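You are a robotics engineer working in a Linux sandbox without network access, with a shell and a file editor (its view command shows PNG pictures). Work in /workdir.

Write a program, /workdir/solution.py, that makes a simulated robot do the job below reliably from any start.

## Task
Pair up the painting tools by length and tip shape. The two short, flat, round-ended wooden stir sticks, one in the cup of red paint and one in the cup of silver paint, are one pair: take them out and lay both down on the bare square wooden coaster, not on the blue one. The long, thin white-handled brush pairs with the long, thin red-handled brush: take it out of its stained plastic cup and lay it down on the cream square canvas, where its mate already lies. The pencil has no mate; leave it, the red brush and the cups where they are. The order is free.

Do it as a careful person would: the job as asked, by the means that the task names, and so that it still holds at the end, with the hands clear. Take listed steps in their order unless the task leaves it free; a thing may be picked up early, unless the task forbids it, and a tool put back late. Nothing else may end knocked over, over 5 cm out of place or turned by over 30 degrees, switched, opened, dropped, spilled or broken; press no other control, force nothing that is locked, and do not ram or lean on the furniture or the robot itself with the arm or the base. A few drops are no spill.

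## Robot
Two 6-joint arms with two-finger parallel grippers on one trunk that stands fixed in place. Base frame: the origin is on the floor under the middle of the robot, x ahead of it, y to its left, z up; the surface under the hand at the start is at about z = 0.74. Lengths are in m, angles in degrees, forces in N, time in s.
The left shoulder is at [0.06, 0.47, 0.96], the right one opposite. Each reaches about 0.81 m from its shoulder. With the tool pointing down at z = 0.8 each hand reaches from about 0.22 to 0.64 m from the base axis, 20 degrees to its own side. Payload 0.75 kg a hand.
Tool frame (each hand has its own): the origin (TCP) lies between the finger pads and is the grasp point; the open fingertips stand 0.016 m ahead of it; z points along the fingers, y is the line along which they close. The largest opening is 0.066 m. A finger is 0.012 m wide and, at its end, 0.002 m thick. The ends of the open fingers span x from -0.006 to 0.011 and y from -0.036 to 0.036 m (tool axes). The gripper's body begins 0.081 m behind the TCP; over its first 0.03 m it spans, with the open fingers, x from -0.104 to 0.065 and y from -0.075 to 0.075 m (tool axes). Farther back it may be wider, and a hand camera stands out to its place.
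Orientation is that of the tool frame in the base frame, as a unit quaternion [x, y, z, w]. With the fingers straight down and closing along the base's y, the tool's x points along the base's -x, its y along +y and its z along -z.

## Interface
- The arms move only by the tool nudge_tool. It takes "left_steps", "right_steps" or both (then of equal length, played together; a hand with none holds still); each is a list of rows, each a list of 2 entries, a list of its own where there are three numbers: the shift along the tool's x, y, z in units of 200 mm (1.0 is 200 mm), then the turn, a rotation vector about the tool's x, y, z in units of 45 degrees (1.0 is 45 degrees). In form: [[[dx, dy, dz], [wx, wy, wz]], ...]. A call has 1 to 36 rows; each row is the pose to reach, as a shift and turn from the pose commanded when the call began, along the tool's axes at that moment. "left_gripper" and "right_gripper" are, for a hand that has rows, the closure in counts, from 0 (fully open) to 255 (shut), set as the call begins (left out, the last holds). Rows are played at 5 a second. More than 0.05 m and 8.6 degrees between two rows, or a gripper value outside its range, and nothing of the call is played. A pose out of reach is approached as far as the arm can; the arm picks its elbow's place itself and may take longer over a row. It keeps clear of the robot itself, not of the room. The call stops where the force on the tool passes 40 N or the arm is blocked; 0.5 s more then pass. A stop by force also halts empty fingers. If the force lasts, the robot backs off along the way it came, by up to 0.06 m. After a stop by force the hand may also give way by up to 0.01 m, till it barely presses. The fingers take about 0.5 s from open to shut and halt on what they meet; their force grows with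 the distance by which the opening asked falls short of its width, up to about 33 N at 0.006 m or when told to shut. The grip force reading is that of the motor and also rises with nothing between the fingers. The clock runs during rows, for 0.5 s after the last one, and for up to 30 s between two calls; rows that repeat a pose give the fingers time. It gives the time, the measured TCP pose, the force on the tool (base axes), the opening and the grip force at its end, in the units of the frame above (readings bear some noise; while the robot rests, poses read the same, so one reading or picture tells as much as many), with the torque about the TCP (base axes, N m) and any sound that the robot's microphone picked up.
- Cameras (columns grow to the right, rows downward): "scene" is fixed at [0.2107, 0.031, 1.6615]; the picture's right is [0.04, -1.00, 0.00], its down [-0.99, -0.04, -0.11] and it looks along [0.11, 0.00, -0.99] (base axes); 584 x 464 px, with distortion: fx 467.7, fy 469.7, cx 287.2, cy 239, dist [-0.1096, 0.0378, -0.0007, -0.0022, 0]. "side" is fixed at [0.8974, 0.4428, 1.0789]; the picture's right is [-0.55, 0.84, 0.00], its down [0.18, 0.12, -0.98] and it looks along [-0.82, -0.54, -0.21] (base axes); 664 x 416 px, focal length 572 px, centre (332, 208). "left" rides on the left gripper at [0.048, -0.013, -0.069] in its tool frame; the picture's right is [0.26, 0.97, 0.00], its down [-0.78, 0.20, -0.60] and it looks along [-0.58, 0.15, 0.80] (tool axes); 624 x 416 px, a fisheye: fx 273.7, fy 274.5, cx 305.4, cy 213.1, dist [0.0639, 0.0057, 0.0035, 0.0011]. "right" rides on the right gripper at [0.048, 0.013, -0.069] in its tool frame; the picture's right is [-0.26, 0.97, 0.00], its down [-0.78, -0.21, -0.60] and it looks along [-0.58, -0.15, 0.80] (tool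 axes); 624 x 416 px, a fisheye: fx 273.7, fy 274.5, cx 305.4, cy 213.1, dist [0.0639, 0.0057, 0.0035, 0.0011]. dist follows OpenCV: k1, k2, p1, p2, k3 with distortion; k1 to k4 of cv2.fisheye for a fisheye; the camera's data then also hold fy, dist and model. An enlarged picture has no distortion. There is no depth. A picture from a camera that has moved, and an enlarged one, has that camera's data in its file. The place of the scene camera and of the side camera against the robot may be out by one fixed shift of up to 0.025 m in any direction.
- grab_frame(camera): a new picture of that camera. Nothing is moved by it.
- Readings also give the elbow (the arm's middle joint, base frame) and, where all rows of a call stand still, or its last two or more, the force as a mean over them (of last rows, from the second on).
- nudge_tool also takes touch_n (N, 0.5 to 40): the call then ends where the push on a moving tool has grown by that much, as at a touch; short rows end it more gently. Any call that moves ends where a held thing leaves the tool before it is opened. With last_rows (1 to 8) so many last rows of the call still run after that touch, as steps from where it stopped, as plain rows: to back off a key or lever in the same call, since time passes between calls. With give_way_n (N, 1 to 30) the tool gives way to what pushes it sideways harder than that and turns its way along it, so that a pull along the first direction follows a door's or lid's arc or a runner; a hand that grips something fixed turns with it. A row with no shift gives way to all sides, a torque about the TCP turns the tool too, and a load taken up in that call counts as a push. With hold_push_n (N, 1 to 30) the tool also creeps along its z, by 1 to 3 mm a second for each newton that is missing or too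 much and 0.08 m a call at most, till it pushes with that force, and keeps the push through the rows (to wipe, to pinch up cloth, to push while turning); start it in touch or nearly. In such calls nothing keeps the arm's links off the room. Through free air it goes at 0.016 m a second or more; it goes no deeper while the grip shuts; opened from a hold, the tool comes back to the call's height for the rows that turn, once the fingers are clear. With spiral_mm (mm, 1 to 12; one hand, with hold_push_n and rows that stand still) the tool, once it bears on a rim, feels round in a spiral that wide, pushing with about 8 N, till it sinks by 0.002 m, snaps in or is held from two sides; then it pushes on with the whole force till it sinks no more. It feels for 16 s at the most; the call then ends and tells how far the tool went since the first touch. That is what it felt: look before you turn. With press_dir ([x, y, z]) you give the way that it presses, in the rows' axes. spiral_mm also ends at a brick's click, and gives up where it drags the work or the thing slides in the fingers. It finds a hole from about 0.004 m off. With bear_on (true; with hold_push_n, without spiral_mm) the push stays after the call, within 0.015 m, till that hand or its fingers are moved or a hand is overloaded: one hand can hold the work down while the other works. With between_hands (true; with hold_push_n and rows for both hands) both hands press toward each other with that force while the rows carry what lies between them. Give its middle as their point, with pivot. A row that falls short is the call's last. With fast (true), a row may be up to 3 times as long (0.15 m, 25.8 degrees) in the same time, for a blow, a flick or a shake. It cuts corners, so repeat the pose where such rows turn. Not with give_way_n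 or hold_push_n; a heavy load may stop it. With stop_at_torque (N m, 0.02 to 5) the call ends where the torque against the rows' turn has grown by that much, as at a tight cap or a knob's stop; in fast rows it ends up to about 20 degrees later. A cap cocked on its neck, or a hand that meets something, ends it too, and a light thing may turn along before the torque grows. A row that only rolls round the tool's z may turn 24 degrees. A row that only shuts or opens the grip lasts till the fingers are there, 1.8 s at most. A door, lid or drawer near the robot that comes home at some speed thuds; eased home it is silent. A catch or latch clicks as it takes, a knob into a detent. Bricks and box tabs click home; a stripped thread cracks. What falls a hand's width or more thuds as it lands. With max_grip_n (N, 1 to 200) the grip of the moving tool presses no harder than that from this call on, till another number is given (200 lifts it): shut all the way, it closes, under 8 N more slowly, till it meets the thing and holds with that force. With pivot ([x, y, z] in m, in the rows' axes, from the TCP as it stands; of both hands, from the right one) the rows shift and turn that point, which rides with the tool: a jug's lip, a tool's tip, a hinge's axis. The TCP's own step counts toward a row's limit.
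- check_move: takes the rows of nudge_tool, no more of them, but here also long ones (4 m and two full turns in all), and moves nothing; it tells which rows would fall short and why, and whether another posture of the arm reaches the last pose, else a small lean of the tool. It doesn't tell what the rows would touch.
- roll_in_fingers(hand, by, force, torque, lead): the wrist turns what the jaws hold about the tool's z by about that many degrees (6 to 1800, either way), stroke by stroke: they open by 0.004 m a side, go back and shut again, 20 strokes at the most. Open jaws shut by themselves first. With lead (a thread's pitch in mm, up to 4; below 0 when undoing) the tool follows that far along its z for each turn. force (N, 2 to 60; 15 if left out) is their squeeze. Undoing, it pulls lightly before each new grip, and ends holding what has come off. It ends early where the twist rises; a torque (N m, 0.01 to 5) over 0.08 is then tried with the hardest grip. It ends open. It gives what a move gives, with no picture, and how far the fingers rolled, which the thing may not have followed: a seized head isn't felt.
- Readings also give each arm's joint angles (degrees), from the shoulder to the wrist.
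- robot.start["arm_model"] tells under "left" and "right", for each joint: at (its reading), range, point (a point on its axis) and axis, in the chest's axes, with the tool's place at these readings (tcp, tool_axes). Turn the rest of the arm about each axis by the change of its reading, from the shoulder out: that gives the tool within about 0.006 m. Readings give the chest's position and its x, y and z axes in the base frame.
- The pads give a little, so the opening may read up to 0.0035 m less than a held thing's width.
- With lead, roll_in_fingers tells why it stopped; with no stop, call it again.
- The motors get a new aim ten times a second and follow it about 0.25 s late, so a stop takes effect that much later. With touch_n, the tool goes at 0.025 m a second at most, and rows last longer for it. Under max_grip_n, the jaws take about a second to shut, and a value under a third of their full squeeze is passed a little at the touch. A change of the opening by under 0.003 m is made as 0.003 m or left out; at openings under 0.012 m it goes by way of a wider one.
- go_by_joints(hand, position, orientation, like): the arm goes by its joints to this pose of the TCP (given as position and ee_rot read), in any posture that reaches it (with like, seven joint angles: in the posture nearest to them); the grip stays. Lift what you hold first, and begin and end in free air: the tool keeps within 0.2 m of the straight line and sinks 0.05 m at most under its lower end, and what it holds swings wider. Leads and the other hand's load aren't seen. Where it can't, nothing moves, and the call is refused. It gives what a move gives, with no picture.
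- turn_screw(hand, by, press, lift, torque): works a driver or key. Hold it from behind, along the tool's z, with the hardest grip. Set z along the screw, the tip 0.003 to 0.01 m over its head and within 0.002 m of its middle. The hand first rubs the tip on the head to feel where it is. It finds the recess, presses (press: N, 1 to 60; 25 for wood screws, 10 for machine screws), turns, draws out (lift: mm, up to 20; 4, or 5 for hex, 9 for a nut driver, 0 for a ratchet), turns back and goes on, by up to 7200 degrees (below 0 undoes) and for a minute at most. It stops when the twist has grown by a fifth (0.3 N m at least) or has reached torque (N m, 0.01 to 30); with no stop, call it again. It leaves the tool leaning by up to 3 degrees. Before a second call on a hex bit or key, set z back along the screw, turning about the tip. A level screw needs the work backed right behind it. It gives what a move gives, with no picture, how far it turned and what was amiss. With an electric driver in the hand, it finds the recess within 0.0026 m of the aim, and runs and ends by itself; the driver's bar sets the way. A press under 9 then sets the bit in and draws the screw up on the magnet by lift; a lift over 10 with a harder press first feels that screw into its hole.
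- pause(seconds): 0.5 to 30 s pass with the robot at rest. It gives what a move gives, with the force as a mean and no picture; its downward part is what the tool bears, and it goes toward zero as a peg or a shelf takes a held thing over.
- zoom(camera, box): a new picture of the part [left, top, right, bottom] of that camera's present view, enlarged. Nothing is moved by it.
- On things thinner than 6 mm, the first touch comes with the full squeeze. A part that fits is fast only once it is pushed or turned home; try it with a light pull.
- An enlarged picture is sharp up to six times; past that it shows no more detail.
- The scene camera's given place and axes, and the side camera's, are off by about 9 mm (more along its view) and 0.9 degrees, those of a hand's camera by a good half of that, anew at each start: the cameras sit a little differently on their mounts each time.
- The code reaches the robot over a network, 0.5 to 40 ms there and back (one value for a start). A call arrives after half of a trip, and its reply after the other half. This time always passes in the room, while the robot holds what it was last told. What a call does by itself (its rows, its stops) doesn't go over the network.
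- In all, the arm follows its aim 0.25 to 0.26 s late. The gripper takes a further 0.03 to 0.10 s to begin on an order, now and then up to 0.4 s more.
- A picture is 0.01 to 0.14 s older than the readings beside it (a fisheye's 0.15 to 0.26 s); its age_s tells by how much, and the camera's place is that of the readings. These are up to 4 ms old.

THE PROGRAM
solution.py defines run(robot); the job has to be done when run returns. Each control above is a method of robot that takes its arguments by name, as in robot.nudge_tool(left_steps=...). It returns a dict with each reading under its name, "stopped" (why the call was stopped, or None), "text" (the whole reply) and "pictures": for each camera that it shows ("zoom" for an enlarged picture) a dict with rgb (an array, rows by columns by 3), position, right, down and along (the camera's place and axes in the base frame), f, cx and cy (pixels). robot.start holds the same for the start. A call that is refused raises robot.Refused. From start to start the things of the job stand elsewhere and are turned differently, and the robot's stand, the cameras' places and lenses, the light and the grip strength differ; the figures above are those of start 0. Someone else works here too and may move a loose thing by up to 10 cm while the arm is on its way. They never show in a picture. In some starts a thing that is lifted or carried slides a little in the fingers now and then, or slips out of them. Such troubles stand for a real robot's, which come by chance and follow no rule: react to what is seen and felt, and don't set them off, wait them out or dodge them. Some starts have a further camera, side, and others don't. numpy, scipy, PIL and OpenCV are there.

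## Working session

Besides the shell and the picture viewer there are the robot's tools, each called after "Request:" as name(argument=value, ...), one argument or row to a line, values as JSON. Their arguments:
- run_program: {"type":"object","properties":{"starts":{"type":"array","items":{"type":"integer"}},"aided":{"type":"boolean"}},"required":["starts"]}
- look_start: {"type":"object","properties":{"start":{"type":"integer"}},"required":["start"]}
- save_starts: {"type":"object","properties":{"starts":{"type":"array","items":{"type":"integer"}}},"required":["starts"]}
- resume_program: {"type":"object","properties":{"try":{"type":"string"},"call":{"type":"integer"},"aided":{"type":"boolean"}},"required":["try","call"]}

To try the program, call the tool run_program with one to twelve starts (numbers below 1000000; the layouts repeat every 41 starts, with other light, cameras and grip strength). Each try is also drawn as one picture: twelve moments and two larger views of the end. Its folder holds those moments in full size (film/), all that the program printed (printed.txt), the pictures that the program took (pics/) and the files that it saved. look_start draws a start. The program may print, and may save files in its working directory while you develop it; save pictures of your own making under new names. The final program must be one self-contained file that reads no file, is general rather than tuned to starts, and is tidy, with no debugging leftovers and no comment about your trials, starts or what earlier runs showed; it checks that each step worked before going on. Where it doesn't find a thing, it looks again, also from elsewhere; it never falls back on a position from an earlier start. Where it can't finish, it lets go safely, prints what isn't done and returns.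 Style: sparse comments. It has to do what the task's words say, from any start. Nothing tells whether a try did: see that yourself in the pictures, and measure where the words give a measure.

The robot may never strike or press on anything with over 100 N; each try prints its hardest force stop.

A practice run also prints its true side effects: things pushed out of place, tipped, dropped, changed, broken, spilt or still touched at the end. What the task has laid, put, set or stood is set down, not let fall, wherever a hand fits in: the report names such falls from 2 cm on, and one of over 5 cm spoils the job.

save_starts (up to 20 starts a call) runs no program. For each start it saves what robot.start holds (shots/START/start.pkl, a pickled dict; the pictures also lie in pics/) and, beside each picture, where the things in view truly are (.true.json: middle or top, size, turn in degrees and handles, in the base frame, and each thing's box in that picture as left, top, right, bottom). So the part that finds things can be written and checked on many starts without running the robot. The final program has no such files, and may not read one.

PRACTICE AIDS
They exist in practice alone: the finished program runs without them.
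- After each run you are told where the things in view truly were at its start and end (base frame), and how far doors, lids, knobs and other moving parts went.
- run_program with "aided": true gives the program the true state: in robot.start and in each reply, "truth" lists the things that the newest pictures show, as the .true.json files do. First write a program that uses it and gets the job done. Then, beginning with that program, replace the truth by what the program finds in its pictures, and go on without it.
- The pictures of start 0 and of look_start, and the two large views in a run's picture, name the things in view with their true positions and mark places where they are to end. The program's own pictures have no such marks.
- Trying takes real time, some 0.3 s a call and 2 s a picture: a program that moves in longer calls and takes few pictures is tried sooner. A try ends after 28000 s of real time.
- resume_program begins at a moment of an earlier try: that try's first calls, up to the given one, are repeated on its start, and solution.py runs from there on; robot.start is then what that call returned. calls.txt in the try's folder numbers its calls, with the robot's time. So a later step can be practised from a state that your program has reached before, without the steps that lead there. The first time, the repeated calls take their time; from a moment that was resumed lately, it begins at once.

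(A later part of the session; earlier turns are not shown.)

```bash
cd /workdir && cat dev/find.py; sed -n 150,172p dev/fit.py
```

```text
class Overhead:
    """A view redrawn as from straight above, true for things at the height of centre."""

    def __init__(self, edges, centre, reach, cell=0.0025):
        n = np.ceil(np.broadcast_to(reach, 2) / cell).astype(int)
        fine = np.dstack(np.mgrid[-2 * n[0]:2 * n[0] + 2, -2 * n[1]:2 * n[1] + 2, 0:1][..., 0])
        points = centre + (fine - [0.5, 0.5, 0.0]) * cell / 2
        pixels = edges.view.project(points)
        size = (2 * n[1] + 1, 2 * n[0] + 1)
        self.cell, self.points = cell, cv2.resize(points, size, interpolation=cv2.INTER_AREA)
        self.image = cv2.resize(sample(edges.sharp, pixels), size, interpolation=cv2.INTER_AREA)
        self.changed = sample(edges.changed, pixels[::2, ::2])
        self.seen = cv2.erode(edges.open_at(pixels)[::2, ::2].astype(np.float32), np.ones((3, 3), np.uint8))
        gx, gy = (cv2.Sobel(self.image, cv2.CV_32F, *order) / 8 for order in ((0, 1), (1, 0)))
        self.grain = cv2.GaussianBlur(grain_of(gx, gy, 0.025) * self.seen[..., None], (0, 0), 0.8)

    def mean(self, field, offsets, weights=1.0):
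        """For each cell, the mean of field at these offsets from it."""
        cells = np.rint(offsets[:, :2] / self.cell).astype(int)
        n = np.abs(cells).max()
        kernel = np.zeros((2 * n + 1, 2 * n + 1), np.float32)
        np.add.at(kernel, tuple((cells + n).T), weights / len(cells))
        return cv2.filter2D((field * self.seen).astype(np.float32), -1, kernel, borderType=cv2.BORDER_CONSTANT)

    def edged(self, offsets, tangents):
        return sum(self.mean(self.grain[..., k], offsets, grain_along(tangents)[:, k]) for k in (0, 1))

    def peaks(self, score, azimuths, keep, apart):
        """The best places for a pattern, as (score, place, azimuth)."""
        best, which = np.full(self.seen.shape, -np.inf), np.zeros(self.seen.shape)
        for azimuth in azimuths:
            scores = score(azimuth)
            which[scores > best] = azimuth
            best = np.maximum(best, scores)
        rows, cols = np.nonzero(best == ndimage.maximum_filter(best, 2 * int(apart / self.cell) + 1))
        return [(best[rows[k], cols[k]], self.points[rows[k], cols[k]], which[rows[k], cols[k]])
                for k in np.argsort(-best[rows, cols])[:keep]]


WORK_MIDDLE, WORK_REACH = np.array([0.5, 0.0, 0.0]), (0.33, 0.62)


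def workspace(frame, z):
    return Overhead(frame, WORK_MIDDLE + UP * z, WORK_REACH)


def guess_squares(top, surface, azimuths, keep):
    colour = surface.colour(top.image)
    brush = cv2.dilate(reddish(top.image), np.ones((5, 5), np.uint8))

    def score(azimuth):
        square = Square(surface, np.zeros(3), turn(UP * np.radians(azimuth)))
        points, tangents, outward = square.sides()
        inner = top.mean(colour, square.spread(0.86, 15))
        if surface is COASTER:
            return top.edged(points, tangents) + 0.6 * inner - 0.4 * top.mean(colour, points + outward * 0.009)
        return top.edged(points, tangents) + 0.4 * inner + 0.2 * ramp(top.mean(brush, square.spread(0.9, 21)), 0, 0.02)

    return [(value, Square(surface, place, turn(UP * np.radians(azimuth))))
            for value, place, azimuth in top.peaks(score, azimuths, keep, 0.03)]


def fit_square(edges, square, spread, angle):
    """Gives the fitted square, and the support for each of its sides (0 where hidden)."""
    spread = np.r_[spread, np.radians([angle, angle, 5.0])]
    depths = [np.r_[unit(square.centre - edges.view.origin) * d * spread[2], np.zeros(3)] for d in (0.0, -1.0, 1.0)]
    x, _, support = max((edges.refine(square.shape, x, spread, (22, 14, 9, 6, 4, 3, 2.5)) for x in depths),
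                        key=itemgetter(1))
    sides = np.array([share(side) for side in np.split(support, 4)])
    LOG('  square', square.surface.name, square.centre, x[:3] * 1e3, np.degrees(x[3:]), sides, edges.shows(square.surface.colour, square.moved(x).spread(0.8)))
    return square.moved(x), sides


def find_square(camera, frame, surface):
    """Gives the square and a close-up of it in which it lies at its true height."""
    best, found = 2.9, None
    for value, guess in guess_squares(workspace(frame, surface.top), surface, np.arange(0, 90, 3.0), 5):
        LOG('  guess', surface.name, value, guess.centre)
        if value < 0.5 or best > 3.4:
            break
        edges = camera.close_up(guess.spread(1.0, 2), 0.035)
        square, sides = fit_square(edges, guess, [0.008, 0.008, 0.015], camera.doubt)
        quality = sides.sum() + 2 * min(sides.min(), 0.25)
        if quality > best and square.looks_right(edges, surface.colour):
            best, found = quality, (square, edges)
    if not found:
        return None, None
    square, edges = found
    centre, level = edges.view.at_height(square.centre, surface.top), levelling(square.axes[:, 2])
    edges.view.origin = centre + level @ (edges.view.origin - square.centre)
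    edges.view.axes = level @ edges.view.axes
    square = Square(surface, centre, level @ square.axes)
    if surface is CANVAS:
        square.marks = find_marks(edges, square)
    return square, edges


def refind_coaster(camera, coaster):
    """The coaster as a hand camera sees it from just above, levelled about the hand. Also gives that turn."""
    frame, p = camera.frame(), camera.hand.p
    azimuths, fits = bearing(coaster.axes[:, 0]) + np.arange(-44, 46, 4.0), []
    for height in (-0.009, 0.0, 0.009, 0.018):
        for _, guess in guess_squares(Overhead(frame, coaster.centre + UP * height, 0.14, 0.002), COASTER, azimuths, 2):
            fitted, sides = fit_square(frame, guess, [0.008, 0.008, 0.008], camera.doubt)
            corner = np.minimum(sides, np.roll(sides, 1)).max()
            if corner > 0.45 and sides.sum() > 1.4 and fitted.looks_right(frame, tan):
                border = frame.shows(wooden, fitted.centre + 0.95 * (fitted.sides()[0] - fitted.centre))
                fits.append((sides.sum() + 1.5 * border - 20 * abs(fitted.centre[2] - coaster.centre[2]), fitted))
    if not fits:
        return None, None
    fitted = max(fits, key=itemgetter(0))[1]
    level = levelling(fitted.axes[:, 2])
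    return Square(COASTER, p + level @ (fitted.centre - p), level @ fitted.axes, coaster.marks), level


def find_marks(edges, canvas):
    """The red and the black parts of the brush that lies on the canvas, in the canvas's axes."""
    top = Overhead(edges, canvas.centre + UP * 0.004, 0.14, 0.002)
    over = (top.seen > 0) & canvas.covers(top.points, -0.008)
    return {colour: canvas.local(top.points[over & (colour(top.image) > 0.6)]) for colour in (reddish, sooty)}


def refind_canvas(camera, canvas):
    """From just above, the canvas's pale edges hardly show, so it is placed by the brush on it."""
    top = Overhead(camera.frame(), canvas.centre + UP * 0.004, 0.17, 0.002)
    matched = seen = np.zeros_like(top.seen)
    for colour, local in canvas.marks.items():
        if len(local):
            field = cv2.dilate(colour(top.image), np.ones((3, 3), np.uint8))
            matched = matched + top.mean(field - 0.7 * ndimage.uniform_filter(field, 15), local @ canvas.axes.T)
            seen = seen + top.mean(top.seen, local @ canvas.axes.T)
    distance = np.linalg.norm(top.points - canvas.centre, axis=2)
    cell = np.unravel_index(np.argmax(matched - 0.25 * seen - 2.0 * distance), distance.shape)
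    LOG('  marks', top.points[cell] - canvas.centre, matched[cell], seen[cell])
    if matched[cell] < max(0.12, 0.3 * seen[cell]):
        return None, None
    return Square(CANVAS, top.points[cell] - UP * 0.004, canvas.axes, canvas.marks), np.eye(3)


def find_cups(frame):
    """Round rims of a cup's size, each with how much it shows of every tool's paint."""
    top = workspace(frame, TABLE + PAPER_CUP.height)
    radial = heading(np.arange(0, 360, 5.0))
    rims = top.edged(np.vstack([radial * 0.024, radial * 0.027]), np.tile(np.cross(UP, radial), (2, 1)))
    cups = []
    for value, place, _ in top.peaks(lambda _: rims, (0,), 20, 0.04):
        inside = place + np.vstack([radial * 0.008, radial * 0.016])
        cups.append((value, place, {tool: max(frame.shows(tool.paint, inside - UP * depth) for depth in (0.0, 0.045))
                                    for tool in TOOLS}))
    LOG('  cups', [(round(float(v), 2), p[:2].round(3).tolist(), np.round(list(c.values()), 1).tolist()) for v, p, c in cups])
    return cups


def rank_cups(cups, tool):
    scores = [(value + 0.6 * np.sqrt(paints[tool]) - 0.3 * (max(paints.values()) - paints[tool]), place)
              for value, place, paints in cups]
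    return sorted(scores, key=itemgetter(0), reverse=True)


def seek_standing(camera, cups, tool):
    """Like the other searches, yields what might be the tool as (quality, rod)."""
    for _, place in rank_cups(cups, tool)[:4]:
        tips = np.array([Rod.leaning(tool, place, azimuth).tip for azimuth in range(0, 360, 45)])
        edges = camera.close_up(np.vstack([tips, place]), 0.012)
        for roll, trust in ((0.0, 1.0), (np.pi / 2, 0.85)) if tool.flat else ((0.0, 1.0),):
            rod, support = locate_rod(edges, Rod.leaning(tool, place, 0.0, roll), [0.006, 0.006, 0.02],
                                      (camera.doubt + 1.0, camera.doubt + 1.0, 150.0))
            paint = edges.shows(tool.paint, rod.rim + heading(np.arange(0, 360, 10)) * 0.013) if tool.flat else 1.0
            rim = edges.view.at_height(rod.rim, TABLE + tool.cup.height)
            yield (trust * min(support * np.sqrt(rod.likeness(edges)), paint + 0.3),
                   Rod.leaning(tool, rim, bearing(rod.axes[:, 0]), roll))


def guess_lying(top, tool, keep):
    handle, mark = tool.handle(top.image), tool.mark(top.image)
    stray = reddish(top.image) * (tool.mark is not reddish)

    def score(azimuth):
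        rod = Rod.through(tool, np.zeros(3), azimuth, 0.0)
        points, tangents, _ = rod.outline(UP)
        marked, side = rod.at(tool.marked), rod.axes[:, 1] * 0.0095
        contrast = top.mean(mark, np.vstack([marked, marked + side, marked - side]),
                            np.repeat([3.0, -1.5, -1.5], len(marked)))
        return ((top.edged(points, tangents) + 0.5 * contrast - 2 * top.mean(stray, rod.spine())).clip(min=0.0)
                * (0.2 + 0.8 * top.mean(handle, rod.at(tool.clean)))
                * (0.2 + 0.8 * ramp(top.mean(top.changed, rod.spine()), 0.1, 0.5)))

    guesses = top.peaks(score, np.arange(0, 360, 5.0), keep, 0.012)
    LOG('  lying?', tool.name, [(round(float(v), 2), p[:2].round(3).tolist(), int(a)) for v, p, a in guesses])
    return [Rod.through(tool, place, azimuth, 0.0) for value, place, azimuth in guesses if value > 0.25]


def resting(view, rod, squares):
    """The pose of a tool seen along these lines of sight: flat on a square or the table, or propped on a square."""
    tool, line = rod.tool, rod.at(np.linspace(0, rod.tool.length, 41))
    heights = np.full(2, TABLE + tool.half_thick)
    for square in squares:
        over = square.covers(np.array([view.at_height(point, square.surface.top) for point in line]))
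        if over[20]:
            heights[:] = square.surface.top + tool.half_thick
            break
        if over.any():
            k = np.flatnonzero(over)
            end, run = (0, 40 - k[-1]) if k[0] < 20 else (1, k[0])
            heights[end] += (square.surface.top - TABLE) * 40 / run
    return Rod.between(tool, view.at_height(line[0], heights[0]), view.at_height(line[-1], heights[1]))


def judge_lying(edges, guess, squares, spread, angles):
    rod, support = locate_rod(edges, guess, spread, angles)
    return support * np.sqrt(rod.likeness(edges)), resting(edges.view, rod, squares)


def seek_laid(square, edges, tool):
    top = Overhead(edges, square.centre + UP * tool.half_thick, square.surface.side / 2 + 0.07, 0.0015)
    for guess in guess_lying(top, tool, 3):
        yield judge_lying(edges, guess, [square], [0.003, 0.003, 0.004], (2.0, 2.0, 2.0))


def seek_lying(camera, frame, tool, squares):
    for guess in guess_lying(workspace(frame, TABLE + 0.01), tool, 8):
        yield judge_lying(camera.close_up(guess.extent(), 0.03), guess, squares, [0.005, 0.005, 0.025], (6.0, 6.0, 3.0))


def likeliest(candidates):
    best, found = 0.62, None
    for quality, rod in candidates:
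        LOG('  candidate', rod.tool.name, rod.standing, rod.middle, round(bearing(rod.axes[:, 0])), round(np.degrees(np.arcsin(-rod.axes[2, 0]))), quality)
        if quality > best:
            best, found = quality, rod
        if best > 0.75:
            break
    return found


def find_clutter(frame):
    """Points where something other than the bare table shows: all of them, and those of bulky things."""
    top = workspace(frame, TABLE + 0.02)
    busy = ((pale(top.image) < 0.4) & (top.seen > 0)).astype(np.uint8)
    disc = cv2.getStructuringElement(cv2.MORPH_ELLIPSE, (9, 9))
    bulky = cv2.morphologyEx(cv2.morphologyEx(busy, cv2.MORPH_CLOSE, np.ones((3, 3), np.uint8)), cv2.MORPH_OPEN, disc)
    return top.points[(busy > 0) | (top.seen == 0)], top.points[bulky > 0]


class Camera:
    """The fixed camera, shifted to agree with what the hands have measured."""

    doubt = 1.0

    def __init__(self, robot, name):
        self.robot, self.name = robot, name
        self.lens = View(robot.start["pictures"][name])
        self.shift = np.zeros(3)

    def stated(self):
        return copy.copy(self.lens)

    def corrected(self, view):
        view.origin = view.origin + self.shift
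        return view

    def hidden(self, view):
        return None

    def edges(self, picture):
        view = self.corrected(View(picture))
        return Edges(view, self.hidden(view))

    def frame(self):
        return self.edges(self.robot.grab_frame(camera=self.name)["pictures"][self.name])

    def close_up(self, points, border):
        """An enlarged picture round these points."""
        view = self.corrected(self.stated())
        pixels = view.project(np.vstack([points + sign * border * view.axes[:, k] for sign in (-1, 1) for k in (0, 1)]))
        low, high, size = pixels.min(0), pixels.max(0), np.array([view.w, view.h])
        half = np.clip((high - low).max() / 2, view.w / 12, 190)
        middle = np.clip((low + high) / 2, half, size - half)
        box = [int(v) for v in np.r_[middle - half, middle + half]]
        return self.edges(self.robot.zoom(camera=self.name, box=box)["pictures"]["zoom"])


class HandCamera(Camera):
    """A hand's camera, placed where the fingers show it to be."""

    doubt = 4.0

    def __init__(self, robot, hand):
        super().__init__(robot, hand.name)
        self.hand, self.mount, self.certainty = hand, np.zeros(6), 0.0
        self.seat = hand.axes.T @ (self.lens.origin - hand.p), hand.axes.T @ self.lens.axes

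    def stated(self):
        view = copy.copy(self.lens)
        view.origin, view.axes = self.hand.p + self.hand.axes @ self.seat[0], self.hand.axes @ self.seat[1]
        return view

    def corrected(self, view):
        view.origin = view.origin + self.hand.axes @ self.mount[:3]
        view.axes = turn(self.hand.axes @ self.mount[3:]) @ view.axes
        return view

    def hidden(self, view):
        return finger_mask(view, self.hand.p, self.hand.axes, self.hand.gap)

    def sees_wood(self, points):
        frame = self.frame()
        nearby = cv2.dilate(tan(frame.image), np.ones((21, 21), np.uint8))
        return bool(sample(nearby, frame.view.project(points)).max() > 0.6)

    def calibrate(self):
        if self.certainty < 0.8 and self.hand.gap > OPEN - 0.002:
            view = View(self.robot.grab_frame(camera=self.name)["pictures"][self.name])
            mount, certainty = fit_mount(view, self.hand.p, self.hand.axes)
            LOG('  mount', mount[:3] * 1e3, certainty)
            if certainty > max(self.certainty, 0.55):
                self.mount, self.certainty = mount, certainty
        for radius in radii:
            points, tangents, weights = shape(x, eye)
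            p, t = self.trace(points, tangents)
            normal, offset, trust = self.nearest(p, t, radius)
            trust = trust * weights * self.open_at(p)
            jacobian = np.column_stack([((self.view.project(shape(x + d, eye)[0]) - p) * normal).sum(1) / 0.01
                                        for d in np.diag(spread * 0.01)])
            move, soft = np.zeros(len(x)), max(0.8, radius / 3.5)
            for k in range(4):
                miss = offset - jacobian @ move
                w = trust / (1 + (miss / soft) ** 2 * (k > 0)) / (2.0 * soft) ** 2
                move = np.linalg.solve(jacobian.T @ (w[:, None] * jacobian) + np.eye(len(x)),
                                       jacobian.T @ (w * offset) - x / spread)
            x = x + move * spread
        points, tangents, weights = shape(x, eye)
        p, t = self.trace(points, tangents)
        _, offset, trust = self.nearest(p, t, 3.0)
        support = np.where(self.open_at(p), trust * np.exp(-0.5 * (offset / 1.5) ** 2), np.nan)
        return x, float(np.nansum(support * weights) - 0.5 * np.sum((x / spread) ** 2)), support


def share(support):
    seen = np.isfinite(support)
```

```bash
cd /workdir && cat dev/plan.py
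```

```text
class Layout:
    """What one survey of the table has found."""

    def __init__(self):
        self.squares, self.rods, self.cups = {}, {}, []
        self.busy = self.bulky = np.zeros((0, 3))
        self.by_hand, self.unseen = set(), set()

    def add(self, rod):
        """Enters a tool; what it shows of red or black is no mark of the square under it."""
        self.rods[rod.tool] = rod
        line = cKDTree(rod.at(np.linspace(0, rod.tool.length, 40))[:, :2])
        for square in self.squares.values():
            square.marks = {colour: local[line.query(square.place(local)[:, :2])[0] > 0.007]
                            for colour, local in square.marks.items()}

    def recall(self, earlier):
        """The squares and the tools laid on them stay where they were while they are out of sight."""
        self.unseen = {tool for tool in earlier.rods if tool not in self.rods and earlier.done(tool)}
        self.by_hand |= earlier.by_hand - self.squares.keys() - self.rods.keys()
        self.squares = {**earlier.squares, **self.squares}
        self.rods.update({tool: earlier.rods[tool] for tool in self.unseen})

    def shift(self, by):
        """Moves all that the fixed camera has found."""
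        for things in (self.squares, self.rods):
            things.update({key: things[key].moved(np.r_[by, np.zeros(4)]) for key in things.keys() - self.by_hand})
        self.cups = [cup + by for cup in self.cups]
        self.busy, self.bulky = self.busy + by, self.bulky + by

    def knows(self, tool):
        return tool in self.rods and tool.goal in self.squares

    def done(self, tool):
        if not self.knows(tool) or self.rods[tool].standing:
            return False
        rod, square = self.rods[tool], self.squares[tool.goal]
        return square.covers(rod.middle, -0.012) and square.covers(rod.spine()).mean() > 0.55

    def company(self, tool):
        """Points of what already lies where this tool is to go."""
        square = self.squares[tool.goal]
        return np.vstack([square.load()] + [
            rod.spine() for other, rod in self.rods.items()
            if other is not tool and not rod.standing and square.covers(rod.spine(), 0.01).any()])


class Relief:
    """The heights of points as a grid, widened by so many cells level and so many more sloping."""

    CELL, CORNER, CELLS = 0.005, np.array([-0.2, -0.9]), (260, 360)

    def __init__(self, points, level, sloping):
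        self.grid = np.full(self.CELLS, TABLE, np.float32)
        np.maximum.at(self.grid, self.cells(points), points[:, 2])
        for k in range(level + sloping):
            kernel = cv2.getStructuringElement(cv2.MORPH_RECT if k % 2 else cv2.MORPH_CROSS, (3, 3))
            self.grid = np.maximum(self.grid, cv2.dilate(self.grid, kernel) - (0.0 if k < level else 0.015))

    def cells(self, points):
        cells = np.rint((points[:, :2] - self.CORNER) / self.CELL).astype(int)
        return tuple(np.clip(cells, 0, np.array(self.CELLS) - 1).T)

    def over(self, points):
        return points[:, 2] - self.grid[self.cells(points)]

    def room(self, points):
        return float(self.over(points).min())


class Terrain:
    """What stands on the table: closely, and widened for safety with unknown things taken as low or as tall."""

    def __init__(self, layout, without):
        known = [lattice(np.arange(-0.2, 0.17, 0.01), np.arange(-0.9, 0.9, 0.01), (0.835,))]
        for square in layout.squares.values():
            known += [square.spread(1.0, 45), square.load() + UP * 0.004]
        known += [rod.spine() + UP * tool.half_thick for tool, rod in layout.rods.items() if tool is not without]
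        known += [np.r_[cup[:2], TABLE + PLASTIC_CUP.height] + heading(np.arange(0, 360, 10)) * radius
                  for cup in layout.cups for radius in (0.008, 0.018, 0.028)]
        unknown = layout.bulky
        for square in layout.squares.values():
            unknown = unknown[~square.covers(unknown, 0.012)]
        for cup in layout.cups:
            unknown = unknown[np.linalg.norm(unknown[:, :2] - cup[:2], axis=1) > 0.05]
        low, tall = (np.vstack(known + [unknown * [1, 1, 0] + UP * (TABLE + height)]) for height in (0.036, 0.1))
        self.close, self.low, self.tall = Relief(low, 1, 0), Relief(low, 3, 4), Relief(tall, 3, 4)


HAND_BODY = np.vstack([
    lattice((-0.02, 0.02), (-0.03, 0.0, 0.03), (-0.045,)),
    lattice((-0.03, 0.03), np.linspace(-0.075, 0.075, 7), (-0.081, -0.111)),
    lattice((-0.104, -0.08, -0.055), (-0.03, 0.0, 0.03), (-0.081, -0.14)),
    lattice((0.045, 0.065), (-0.025, 0.0, 0.025), (-0.064, -0.085, -0.111)),
    lattice((-0.045, 0.045), (-0.04, 0.0, 0.04), (-0.15, -0.2))])
FINGER_ENDS = lattice((-0.005, 0.005), (-0.008, 0.008), (FINGER_TIP,))
NARROW, LOOSE = 0.028, 0.017
FINGERS = {gap: finger_hulls(gap).reshape(-1, 3) for gap in (NARROW, LOOSE)}
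HOVER, SAG = 0.035, 0.02
STAND_OFF = 0.085


class Hold:
    """How a tool sits in the fingers: gripped so far from its clean end, at this angle to them and this far out.

    With a skew, the fingers come down askew to a lying tool and turn it as they close.
    With a cant, they lean to one side. They come down with this gap.
    A stick that has rolled into being held by its faces is laid with the cant, so that it topples flat.
    """

    def __init__(self, tool, station, angle, depth, skew=0.0, cant=0.0, gap=NARROW, by_faces=False):
        self.tool, self.station, self.angle, self.depth = tool, station, angle, depth
        self.skew, self.cant, self.gap, self.by_faces = skew, cant, gap, by_faces
        a = np.radians(angle)
        along, across = np.array([-np.sin(a), 0.0, np.cos(a)]), np.array([0.0, np.sign(angle), 0.0])
        self.axes = np.column_stack([along, across, np.cross(along, across)])
        self.tip = np.array([0.0, 0.0, depth]) - along * station

    @staticmethod
    def of(rod, p, axes, by_faces):
        tip, along = axes.T @ (rod.tip - p), axes.T @ rod.axes[:, 0]
        station, angle = -tip[0] / along[0], np.degrees(np.arctan2(-along[0], along[2]))
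        return Hold(rod.tool, station, angle, tip[2] + station * along[2], by_faces=by_faces)

    def ways_down(self):
        if not self.by_faces:
            return [self]
        return [Hold(self.tool, self.station, self.angle, self.depth, cant=cant, by_faces=True) for cant in (25, -25)]

    def hand_for(self, rod, skew=0.0, cant=0.0):
        axes = turn(UP * np.radians(skew)) @ rod.axes @ turn([np.radians(cant), 0.0, 0.0]) @ self.axes.T
        return rod.at(self.station) - axes[:, 2] * self.depth, axes

    def taking(self, rod):
        return self.hand_for(rod, self.skew, self.cant + np.clip(np.degrees(rod.roll), -4.0, 4.0))

    def rod_in(self, p, axes):
        return Rod(self.tool, p + axes @ self.tip, axes @ self.axes)

    @lru_cache(maxsize=512)
    def lowered(self, dip):
        """The hand's pose with the fingertips and the tool's far end at z = 0 and its middle over the origin."""
        slope, lever = 0.0, max(self.tool.length - self.station, 0.06)
        for _ in range(3):
            rod = Rod.through(self.tool, np.zeros(3), 0.0, slope + dip)
            p, axes = self.hand_for(rod, cant=self.cant * self.by_faces)
            lift = -(p + FINGER_ENDS @ axes.T)[:, 2].min()
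            slope = np.degrees(np.clip((rod.at(self.station)[2] + lift - self.tool.half_thick) / lever, 0, 0.3))
        return p + UP * lift, axes

    def laying(self, spot, azimuth, dip):
        (p, axes), spin = self.lowered(dip), turn(UP * np.radians(azimuth))
        return spot + spin @ p, spin @ axes


def strain(reach, terrain, poses):
    """How awkward these poses are for an arm; inf if one is out of reach or touches something."""
    margin, points = np.inf, []
    for p, axes in poses:
        angles, elbow, wrist = reach.solve(p, axes)
        margin = min(margin, reach.margin(angles, wrist))
        if margin < 1:
            return np.inf
        points += [p + HAND_BODY @ axes.T, wrist + np.linspace(0, 0.8, 7)[:, None] * (elbow - wrist) - UP * 0.045]
    points = np.vstack(points)
    room = terrain.low.room(points)
    if room < 0.004:
        return np.inf
    return (3 * ramp(margin, 26, 2) ** 2 + 8 * ramp(margin, 9, 1) ** 2 + 4 * ramp(room, 0.045, 0) ** 2
            + 0.6 * ramp(terrain.tall.room(points), 0.0, -0.02))


def way_out(rod):
    """The shift that takes a tool out of its cup, or off what it lies on."""
    if not rod.standing:
        return UP * 0.03
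    direction = UP * 1.3 - rod.axes[:, 0]
    return direction * (rod.rim[2] + 0.024 - rod.at(rod.tool.length)[2]) / direction[2]


def holds(rod, tried):
    """The holds that suit a tool, as lists of (cost, hold) that differ only in how the fingers come down.

    Holds like those that were tried on it as it lay cost more. The fingers may truly lean to one side
    and pass over a flat stick, so each new try at it cants them another way.
    """
    tool = rod.tool
    if rod.standing:
        return [[(((angle - 60) / 25) ** 2 + 2.0 * (sign < 0), Hold(tool, tool.grip, sign * angle, 0.004))]
                for angle in range(30, 76, 4) for sign in (1, -1)]
    if tool.flat:
        cant = (0.0, 4.0, -4.0)[len(tried) % 3]
        ways = [((skew / 10) ** 2, (skew, cant, NARROW)) for skew in (0, 12, -12)] + [(1.5, (0, cant, LOOSE))]
    else:
        ways = [((skew / 18) ** 2, (skew, 0, NARROW)) for skew in (0, 15, -15, 30, -30, 45, -45)]
        ways += [(1.0 + (cant / 16) ** 2, (0, cant, LOOSE)) for cant in (0, 13, -13, 25, -25)]
    stations = zip(np.array([0.12, 0.22, 0.35, 0.5, 0.68, 0.85]) * tool.length, (1.5, 0.6, 0.15, 0.0, 1.5, 3.0))
    return [[(cost + extra + (lean / 22) ** 2 + 0.3 * (sign < 0)
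              + sum(cost + (hold.station == station) * (1 + (hold.angle == sign * (90 - lean))) for hold in tried),
              Hold(tool, station, sign * (90 - lean), FINGER_TIP - tool.half_thick, *way)) for extra, way in ways]
            for station, cost in stations for lean in (0, 12, 24, 34, 42, -12, -24, -34, -42) for sign in (1, -1)]


def effort(hand, terrain, rod, hold):
    p, axes = hold.taking(rod)
    cost = strain(hand.reach, terrain, [(p, axes), (p - axes[:, 2] * STAND_OFF, axes), (p + way_out(rod), axes)])
    if rod.standing or np.isinf(cost):
        return cost
    fingers = np.vstack([p + FINGERS[hold.gap] @ axes.T - axes[:, 2] * back for back in (0.0, 0.015)])
    fingers[:, 2] += rod.at(hold.station)[2] - rod.tool.half_thick - fingers[:, 2].min()
    swept = min(terrain.low.room(hold.rod_in(p, axes).spine()) - terrain.low.room(rod.spine()), 0.0)
    return (cost + 40 * np.sqrt(ramp(terrain.close.over(fingers), -0.001, -0.012).mean())
            + 10 * ramp(terrain.low.over(fingers), 0.0, -0.02).mean() + 4 * ramp(swept, 0.0, -0.02))


def grips(hands, terrain, rod, tried=()):
    """The ways to take a tool, easiest first, as (cost, hand, hold)."""
    options = [min(((cost + effort(hand, terrain, rod, hold), hand, hold) for cost, hold in alike), key=itemgetter(0))
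               for alike in holds(rod, tried) for hand in hands]
    return sorted((option for option in options if np.isfinite(option[0])), key=itemgetter(0))[:50]


def lanes(tool, square, company, first_of_two):
    """The places for a tool on a square, best first, as (cost, spot, azimuth)."""
    half, azimuths = square.surface.side / 2, bearing(square.axes[:, 0]) + np.arange(5, 360, 10)
    offsets = np.array([-0.5, 0.5]) * tool.spacing if first_of_two else np.linspace(-0.68, 0.68, 25) * half
    if len(company) > 2:
        azimuths = bearing(main_axis(company)) + np.arange(0, 360, 10)
    needed = tool.spacing * np.linspace(1.2, 0.6, 17).clip(max=1.0)[:, None]
    places = []
    for azimuth in azimuths:
        askew = 0.6 * np.sin(np.radians(azimuth - azimuths[0])) ** 2 * (len(company) > 2)
        for offset in offsets:
            spot = square.centre + heading(azimuth + 90) * offset
            spine = Rod.through(tool, spot, azimuth, 0.0).spine()
            gap = (np.linalg.norm(spine[:, None, :2] - company[:, :2], axis=2) / needed).min(initial=1.0)
            places.append((askew + 1.5 * (offset / half) ** 2 + 6 * ramp(abs(offset) / half, 0.35, 0.7) ** 2
                           + 2 * (1 - square.covers(spine).mean()) + 9 * ramp(gap, 1.0, 0.3) ** 1.5, spot, azimuth))
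    return sorted(places, key=itemgetter(0))


Plan = namedtuple("Plan", "cost hand hold spot azimuth dip")


def best_plan(terrain, options, places, afterwards=lambda spot, azimuth: 0.0):
    """Pairs a grip with a place. A dip lands the tool's far end first; a negative one gains reach."""
    best = Plan(np.inf, *[None] * 5)
    for place_cost, spot, azimuth in places:
        later = None
        for grip_cost, hand, hold in options:
            for dip, dip_cost in ((0.0, 0.0), (-5.0, 1.2), (8.0, 1.3), (16.0, 2.7), (-10.0, 3.0)):
                cost = place_cost + grip_cost + dip_cost
                if cost + (later or 0.0) >= best.cost:
                    break
                p, axes = hold.laying(spot, azimuth, dip)
                cost += strain(hand.reach, terrain, [(p, axes), (p + UP * HOVER, axes)])
                if cost < best.cost:
                    later = afterwards(spot, azimuth) if later is None else later
                    if cost + later < best.cost:
                        best = Plan(cost + later, hand, hold, spot, azimuth, dip)
    return best if best.hand else None
```

```bash
cd /workdir && cat dev/job.py
```

```text
class Interrupted(Exception):
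    pass


class Hand:
    def __init__(self, robot, name):
        start = robot.start
        self.robot, self.name, self.side = robot, name, 1 if name == "left" else -1
        self.reach = Reach(start["arm_model"][name], np.array(start["chest position"]))
        self.read(start)
        self.aim = (self.p, self.axes)
        self.hold, self.parked = None, False
        self.camera = HandCamera(robot, self)

    def read(self, reply):
        self.p = np.array(reply[self.name + "_position"], float)
        self.axes = Rotation.from_quat(reply[self.name + "_ee_rot"]).as_matrix()
        self.gap, self.force = reply[self.name + "_finger_gap"], reply[self.name + "_force"]

    def play(self, poses, gap=None, **options):
        self.parked = False
        if gap is not None:
            options[self.name + "_gripper"] = int(round(255 * (1 - gap / OPEN)))
        poses = [self.reach.ease(*pose) for pose in poses]
        for first in range(0, len(poses), 36):
            part, (p0, axes0) = poses[first:first + 36], self.aim
            rows = [[(axes0.T @ (p - p0) / 0.2).tolist(), (turn_vector(axes0.T @ axes) / (np.pi / 4)).tolist()]
                    for p, axes in part]
            try:
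                reply = self.robot.nudge_tool(**{self.name + "_steps": rows}, **options)
            except self.robot.Refused as why:
                raise Interrupted(why) from None
            self.read(reply)
            self.aim, trouble = part[-1], reply["stopped"]
            LOG('  move', self.name, len(rows), self.p, (self.p - self.aim[0]) * 1e3, np.degrees(np.linalg.norm(turn_vector(self.axes.T @ self.aim[1]))), self.gap, reply[self.name + '_force'], reply['stopped'], reply['time_s'])
            twist = turn_vector(self.axes.T @ self.aim[1])
            if np.linalg.norm(self.aim[0] - self.p) > 0.045 or np.linalg.norm(twist) > 0.2:
                trouble = trouble or "the arm fell short"
            if trouble and ("left the tool" in trouble or (self.hold and not self.hold.by_faces and self.gap < 0.002)):
                self.hold, trouble = None, "it slipped out of the fingers"
            if trouble:
                self.aim = (self.p, self.axes)
                raise Interrupted(trouble)

    def route(self, waypoints, step, start=None):
        poses = [start or self.aim]
        for p, axes in waypoints:
            poses += self.reach.path(*poses[-1], p, axes, step)
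        return poses[1:] + poses[-1:]

    def go(self, *waypoints, step=0.03, **options):
        self.play(self.route(waypoints, step), **options)

    def fingers(self, gap, rows=3, **options):
        self.play([self.aim] * rows, gap=gap, **options)

    def offset(self, p, axes):
        """The pose to command so that the trailing arm comes to rest at this one."""
        lag = self.aim[0] - self.p
        return p + unit(lag) * min(np.linalg.norm(lag), 0.03), axes @ self.axes.T @ self.aim[1]

    def held_up(self):
        return self.p[2] - self.aim[0][2] > 0.016

    def settle(self, p, axes, within):
        for _ in range(2):
            self.go(self.offset(p, axes), step=0.015)
            if np.linalg.norm(self.p - p) < within or self.held_up():
                break

    def beside(self, p):
        """How far the fingers are from being round p, with 0 where that is near enough."""
        error = self.axes.T @ (p - self.p)
        LOG('  centre', error * 1e3)
        return self.axes @ (error * (np.abs(error) > (0.006, 0.0012, 0.005)) * (0.7, 1.0, 0.7))

    def rise(self, shift, step=0.012):
        """Friction holds the arm back when it starts upward, so it is asked again for what it lacks."""
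        goal = self.p + shift
        self.go((self.aim[0] + shift, self.aim[1]), step=step)
        if goal[2] - self.p[2] > 0.005:
            self.go((self.aim[0] + UP * (goal[2] - self.p[2]), self.aim[1]), step=step)

    def sink(self, p, axes, firmness=1.0):
        """Goes down past p in short steps, until the arm trails and pushes more than it does in free air."""
        target, axes = self.offset(p, axes)
        target[2] = min(target[2], p[2] - 0.004)
        loads = []
        for height in np.arange(0.007, -0.03, -0.004):
            self.go((target + UP * height, axes), step=0.005)
            loads.append((self.p[2] - self.aim[0][2]) / 0.003 + self.force[2] / 5)
            only_friction = self.p[2] - p[2] > 0.012 and self.force[2] < 9
            if (loads[-1] - min(loads) > firmness or self.held_up()) and not only_friction:
                return
        raise Interrupted("the fingers feel nothing under them")

    def options(self):
        return [(0.0, self, hold) for hold in self.hold.ways_down()]

    def let_go(self):
        """Takes the push off the surface, opens and lifts clear."""
        self.hold = None
        self.go((self.p + UP * 0.008, self.axes))
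        self.fingers(LOOSE)
        self.rise(UP * 0.05, step=0.015)

    def back_off(self):
        try:
            if not self.hold:
                self.fingers(max(self.gap, LOOSE))
            self.rise(UP * 0.03)
        except Interrupted as why:
            print(f"{self.name} hand: {why}")

    def travel(self, p, axes, height=0.94, **options):
        p0, axes0 = self.aim
        self.go(self.reach.ease(np.r_[p0[:2], max(p0[2], height)], axes0), (np.r_[p[:2], max(p[2], height)], axes),
                (p, axes), step=0.04, **options)

    def park(self):
        """Out of the fixed camera's view of the table; low if there is something to drop."""
        for _ in range(3):
            if self.parked:
                return
            try:
                if self.hold:
                    azimuth = 90 - 90 * np.sign(self.hold.angle)
                    self.travel(*self.hold.laying(np.array([0.33, 0.5 * self.side, 0.86]), azimuth, 0.0))
                else:
                    self.travel(np.array([0.27, 0.58 * self.side, 1.05]), tool_axes(0, 0), 0.97, gap=OPEN)
                    if np.linalg.norm(self.p - self.aim[0]) > 0.015:
                        self.aim = (self.p, self.axes)
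                self.parked = True
            except Interrupted as why:
                print(f"{self.name} hand: {why}")
                self.back_off()


class Job:
    def __init__(self, robot):
        self.hands = [Hand(robot, name) for name in ("right", "left")]
        self.scene = Camera(robot, "scene")
        self.layout, self.first_picture = Layout(), None
        self.shifts, self.cups = [], {}
        self.tries, self.pinches = dict.fromkeys(TOOLS, 0), {tool: [] for tool in TOOLS}
        self.handled, self.unlaid = set(), set()

    def viewpoints(self):
        """The fixed camera, then the free hands' cameras from above the table."""
        for hand in self.hands:
            hand.park()
        yield self.scene
        yield self.scene
        for x, y, tilt in ((0.46, 0.1, 12), (0.3, 0.22, -10), (0.42, 0.03, -6), (0.3, 0.05, -18), (0.46, 0.28, 8)):
            for hand in self.hands:
                if hand.hold:
                    continue
                try:
                    hand.travel(np.array([x, y * hand.side, 0.99]), tool_axes(-15 * hand.side, tilt))
                except Interrupted as why:
                    print(f"{hand.name} hand: {why}")
                hand.camera.calibrate()
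                yield hand.camera
                hand.park()

    def find_tool(self, camera, frame, tool, cups, close_ups, layout):
        """A tool that was seen in its cup stands in no other, and can lie only where the picture has changed."""
        squares, rods = {**self.layout.squares, **layout.squares}, {**self.layout.rods, **layout.rods}
        if tool in self.cups:
            cups = [cup for cup in cups if np.linalg.norm((cup[1] - self.cups[tool])[:2]) < 0.14]
            if camera is self.scene:
                frame.changed = ramp(np.abs(frame.image - self.first_picture).max(-1), 0.04, 0.12)

        def credible(rod):
            """It is no part of another kind of tool, and only a camera that sees its square says if it is on it."""
            if any(rod.runs_along(other) for other in rods.values() if other.tool.flat != tool.flat):
                return False
            return tool.goal in close_ups or tool.goal not in squares or not squares[tool.goal].covers(rod.middle, 0.02)

        laid = seek_laid(*close_ups[tool.goal], tool) if tool in self.handled and tool.goal in close_ups else ()
        lying = (found for found in seek_lying(camera, frame, tool, squares.values()) if credible(found[1]))
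        return likeliest(chain(laid, seek_standing(camera, cups, tool), lying))

    def look(self, camera, layout, wanted):
        """Adds to the layout what this camera shows of the things that it lacks."""
        frame, close_ups, before = camera.frame(), {}, {*layout.squares, *layout.rods}
        KEEP('survey', None)
        cups = find_cups(frame)
        for surface in (COASTER, CANVAS):
            if surface not in layout.squares or any(t.goal is surface and t not in layout.rods for t in wanted):
                square, edges = find_square(camera, frame, surface)
                if square:
                    mapped = layout.squares.setdefault(surface, square)
                    edges.view.origin = edges.view.origin + mapped.centre - square.centre
                    close_ups[surface] = mapped, edges
        if self.first_picture is None:
            self.first_picture = frame.image
        if not len(layout.busy):
            layout.busy, layout.bulky = find_clutter(frame)
            layout.cups = [place for value, place, _ in cups if value > 0.45 and not any(
                square.covers(frame.view.at_height(place, square.centre[2])) for square in layout.squares.values())]
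        for tool in wanted:
            rod = layout.rods.get(tool) or self.find_tool(camera, frame, tool, cups, close_ups, layout)
            if rod:
                layout.add(rod)
                if rod.standing:
                    self.cups[tool] = rod.rim
        if camera is not self.scene:
            layout.by_hand |= {*layout.squares, *layout.rods} - before

    def survey(self):
        layout = Layout()
        for camera in self.viewpoints():
            held = [hand.hold.tool for hand in self.hands if hand.hold]
            wanted = [tool for tool in TOOLS if tool not in held]
            self.look(camera, layout, wanted)
            if all(tool.goal in layout.squares for tool in held) and (held or all(map(layout.knows, wanted))):
                break
        layout.cups += self.cups.values()
        layout.recall(self.layout)
        self.layout = layout
        for hand in self.hands:
            hand.park()
        SURVEY(self)

    def register(self, thing, mapped, measured):
        """Moves the map, and the fixed camera with it, toward where a hand has found a thing."""
        if thing in self.layout.by_hand:
            return
        self.shifts.append(np.clip(self.scene.shift + (measured - mapped) * [1, 1, 0], -0.07, 0.07))
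        usual = np.median(self.shifts, 0)
        by = usual + np.clip(self.shifts[-1] - usual, -0.015, 0.015) - self.scene.shift
        self.scene.shift = self.scene.shift + by
        self.cups = {tool: rim + by for tool, rim in self.cups.items()}
        self.layout.shift(by)
        LOG('register', (measured - mapped) * 1e3, self.scene.shift * 1e3)

    def plan(self, tool, options):
        layout = self.layout
        terrain, square = Terrain(layout, tool), layout.squares[tool.goal]
        company = layout.company(tool)
        mates = [other for other in TOOLS if other is not tool and other.goal is tool.goal and not layout.done(other)]
        if not mates or len(company):
            return best_plan(terrain, options, lanes(tool, square, company, False))
        mate = mates[0]
        mate_terrain = Terrain(layout, mate)
        mate_options = grips(self.hands, mate_terrain, layout.rods[mate]) if mate in layout.rods else []

        def afterwards(spot, azimuth):
            opposite = [(0.0, 2 * square.centre - spot, azimuth + flip) for flip in (0, 180)]
            plan = best_plan(mate_terrain, mate_options, opposite)
            return min(plan.cost, 12.0) if plan else 12.0

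        return best_plan(terrain, options, lanes(tool, square, company, True), afterwards)

    def sight(self, hand, rod, spread, angle):
        edges = hand.camera.close_up(rod.extent(), 2 * spread[0])
        KEEP('sight ' + rod.tool.name, hand)
        seen, support = locate_rod(edges, rod, spread, angle)
        if support < 0.5:
            return None
        return seen if seen.standing else Rod.between(seen.tool, seen.tip, seen.at(seen.tool.length))

    def centre(self, hand, hold, rod):
        """Brings the fingers closely round a standing tool: a stick that one finger pushes along the rim rolls."""
        for _ in range(4):
            hand.fingers(0.042, rows=4)
            rod = self.sight(hand, rod, [0.004] * 3, 1.5) or rod
            p = hold.taking(rod)[0]
            if not hand.beside(p).any():
                break
            for _ in range(4):
                hand.go((hand.aim[0] + hand.beside(p), hand.aim[1]))
                if not hand.beside(p).any():
                    break
        return rod

    def fetch(self, hand, hold):
        """Closes in on a tool, looking again at each stage, then grips it and lifts it clear."""
        tool = hold.tool
        mapped = self.layout.rods[tool]
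        p, axes = hold.taking(mapped)
        hand.travel(p - axes[:, 2] * STAND_OFF, axes, gap=OPEN)
        hand.camera.calibrate()
        doubt = min(0.014 + 0.008 * self.tries[tool] + 0.006 * (not self.shifts), 0.038)
        rod = self.sight(hand, mapped, [doubt, doubt, 0.008], 4.0)
        if not rod and not mapped.standing:
            rod = self.sight(hand, mapped, [0.02, 0.02, 0.02], (11.0, 11.0, 5.0))
        if not rod:
            raise Interrupted("it is not where it was seen")
        if rod.standing:
            self.register(tool, mapped.rim, rod.rim)
        else:
            self.pinches[tool].append(hold)
        p, axes = hold.taking(rod)
        hand.settle(p - axes[:, 2] * (0.043 if rod.standing else 0.06), axes, 0.01)
        rod = self.sight(hand, rod, [0.007] * 3, 1.5)
        if not rod:
            raise Interrupted("it is not where it was seen")
        if not rod.standing:
            hand.fingers(hold.gap + 0.0003 * abs(hold.skew))
        p, axes = hold.taking(rod)
        hand.settle(p - axes[:, 2] * (0.0 if rod.standing else 0.018), axes, 0.007)
        if hand.held_up():
            raise Interrupted("something is in the fingers' way")
        if rod.standing:
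            rod = self.centre(hand, hold, rod)
        else:
            rod = self.sight(hand, rod, [0.004] * 3, 1.5) or rod
            hand.sink(hold.taking(rod)[0], axes, 1.3)
        TRUTH('open', hand, hold)
        self.handled.add(tool)
        hand.fingers(0.0, rows=7, max_grip_n=15 if rod.standing else 22)
        TRUTH('closed', hand, hold)
        by_faces = hand.gap <= 0.003 and tool.flat and rod.standing and hand.camera.sees_wood(rod.at(tool.clean))
        if not (by_faces or 0.003 < hand.gap < 0.013):
            raise Interrupted("the fingers missed it")
        hand.hold = Hold.of(rod, hand.p, hand.axes, by_faces)
        LOG('gripped', hand.gap, hand.hold.station, hand.hold.angle, hand.hold.depth)
        del self.layout.rods[tool]
        self.unlaid.add(tool)
        hand.rise(way_out(rod))

    def carry(self, plan):
        """Takes the held tool to just over its place, never higher than what is still ahead calls for.

        The arm hangs below its aim wherever the shoulder has to lift.
        """
        hand, hold, terrain = plan.hand, plan.hold, Terrain(self.layout, plan.hold.tool)
        p, axes = hold.laying(plan.spot, plan.azimuth, plan.dip)
        hover = p + UP * (HOVER + 0.0012 * max(plan.dip, 0.0))
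        poses = [(hand.p, hand.axes)] + hand.reach.path(hand.p, hand.axes, hover, axes, 0.015)
        droop = UP * 0.1 * np.abs(np.linspace(0, hold.tool.length, 17) - hold.station)[:, None]
        lowest = []
        for q, a in poses:
            underside = np.vstack([hold.rod_in(q, a).spine() - droop, q + FINGER_ENDS @ a.T])
            lowest.append(q[2] + 0.02 - min(terrain.low.room(underside), terrain.tall.room(q + HAND_BODY @ a.T)))
        heights = [max(hand.p[2] - 0.015 * k, hover[2], *lowest[max(k - 1, 0):]) for k in range(len(poses))]
        LOG('carry heights', np.round((np.array(heights) - hover[2]) * 1e3).astype(int))
        if heights[0] > hand.p[2] + 0.005:
            hand.rise(UP * (heights[0] - hand.p[2]), step=0.02)
        poses = [(np.r_[q[:2], z], a) for (q, a), z in zip(poses, heights)]
        sags = np.diff([hand.reach.solve(*pose)[0][0] for pose in poses]) < 0
        hand.go(*[(q + UP * SAG * sag, a) for (q, a), sag in zip(poses[1:], sags)], (hover, axes), step=0.025)

    def set_down(self, plan, level=np.eye(3)):
        hand = plan.hand
        p, axes = plan.hold.laying(plan.spot, plan.azimuth, plan.dip)
        axes = level.T @ axes
        hand.settle(p + UP * 0.02, axes, 0.005)
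        self.unlaid.discard(hand.hold.tool)
        hand.sink(p, axes)
        self.layout.add(Rod.through(hand.hold.tool, plan.spot + UP * hand.hold.tool.half_thick, plan.azimuth, 0.0))
        LOG('down', (hand.p - p) * 1e3, plan.spot, plan.azimuth)
        TRUTH('down', hand, hand.hold)
        hand.let_go()

    def deliver(self, hand):
        """Lays the held tool in its place. Looks the table over again if that place is not where it was."""
        tool, confirmed = hand.hold.tool, False
        for _ in range(4):
            plan = hand.hold and self.plan(tool, hand.options())
            if not plan:
                return
            LOG('PLAN lay', tool.name, plan.spot, plan.azimuth, plan.dip, plan.cost)
            self.carry(plan)
            mapped = self.layout.squares[tool.goal]
            square, level = (refind_coaster if tool.goal is COASTER else refind_canvas)(hand.camera, mapped)
            KEEP('hover ' + tool.name, hand)
            TRUTH('hover', hand, hand.hold)
            turned = wrap(bearing(square.axes[:, 0]) - bearing(mapped.axes[:, 0])) if square else np.inf
            LOG('refound', square and (square.centre - mapped.centre) * 1e3, turned)
            if abs(turned) < 15 and np.linalg.norm(square.centre - mapped.centre) < (0.06 if confirmed else 0.035):
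                self.register(tool.goal, mapped.centre, square.centre)
                spot = square.place(mapped.local(plan.spot))
                return self.set_down(plan._replace(spot=spot, azimuth=plan.azimuth + turned), level)
            if confirmed:
                return self.set_down(plan)
            self.survey()
            confirmed = np.linalg.norm(self.layout.squares[tool.goal].centre - mapped.centre) < 0.008

    def put_aside(self, hand):
        """Lays the held tool on a clear part of the table, where both hands may reach it."""
        tool, layout = hand.hold.tool, self.layout
        tops = [square.spread(1.0, 30) for square in layout.squares.values()]
        taken = cKDTree(np.vstack([layout.busy] + tops)[:, :2])
        places = []
        for spot in lattice(np.arange(0.3, 0.6, 0.03), np.arange(-0.45, 0.46, 0.03), (TABLE,)):
            for azimuth in range(0, 360, 30):
                gap = taken.query(Rod.through(tool, spot, azimuth, 0.0).spine()[:, :2])[0].min()
                places.append((4 * np.linalg.norm(spot[:2] - [0.4, 0.0]) + 9 * ramp(gap, 0.03, 0.0), spot, azimuth))
        plan = best_plan(Terrain(layout, tool), hand.options(), sorted(places, key=itemgetter(0)))
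        if plan:
            self.carry(plan)
            self.set_down(plan)

    def abandon(self, hand):
        """The last resort: the held tool goes straight down onto whatever is under it."""
        rod = hand.hold.rod_in(hand.p, hand.axes)
        pose = hand.hold.laying(np.r_[rod.middle[:2], TABLE], bearing(rod.axes[:, 0]), 0.0)
        with contextlib.suppress(Interrupted):
            hand.go(pose, step=0.005, touch_n=15)
        hand.let_go()

    def move(self, hand, hold):
        self.tries[hold.tool] += 1
        for step in [partial(self.fetch, hold=hold)] + [self.deliver] * 3 + [self.put_aside] * 3 + [self.abandon]:
            try:
                step(hand)
            except Interrupted as why:
                print(f"{hold.tool.name}: {why}")
                hand.back_off()
            if not hand.hold:
                break

    def wanting(self, tool):
        """A tool that only fell into its place is laid there afresh."""
        if self.layout.done(tool):
            return tool in self.unlaid and len(self.pinches[tool]) < 3 and self.tries[tool] < 9
        return self.layout.knows(tool) and self.tries[tool] < 9

    def next_grip(self):
        """If no grip suits the tool's place as well, it is taken anyhow, to be put aside and taken anew."""
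        for tool in filter(self.wanting, TOOLS):
            options = grips(self.hands, Terrain(self.layout, tool), self.layout.rods[tool], self.pinches[tool])
            plan = self.plan(tool, options)
            LOG('PLAN', tool.name, len(options), *((plan.hand.name, plan.hold.angle, plan.hold.station, f'{plan.hold.skew}/{plan.hold.cant}/{plan.hold.gap}', plan.spot, plan.azimuth, plan.dip, plan.cost) if plan else ()))
            if plan:
                return plan.hand, plan.hold
            if options and not self.layout.done(tool):
                return options[0][1:]
        return None

    def work(self):
        while True:
            self.survey()
            grip = self.next_grip()
            if not grip:
                break
            self.move(*grip)

    def give_up(self):
        for hand in self.hands:
            with contextlib.suppress(Interrupted):
                if hand.hold:
                    self.abandon(hand)
            hand.park()

    def report(self):
        for tool in TOOLS:
            if not self.layout.done(tool) or tool in self.layout.unseen:
                print(f"Not done: the {tool.name} is not seen lying on the {tool.goal.name}.")


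def run(robot):
    job = Job(robot)
    try:
        job.work()
    except Exception as error:
        LOG('CRASH', __import__('traceback').format_exc())
        print(f"Stopped early: {error!r}")
        job.give_up()
    job.report()
```

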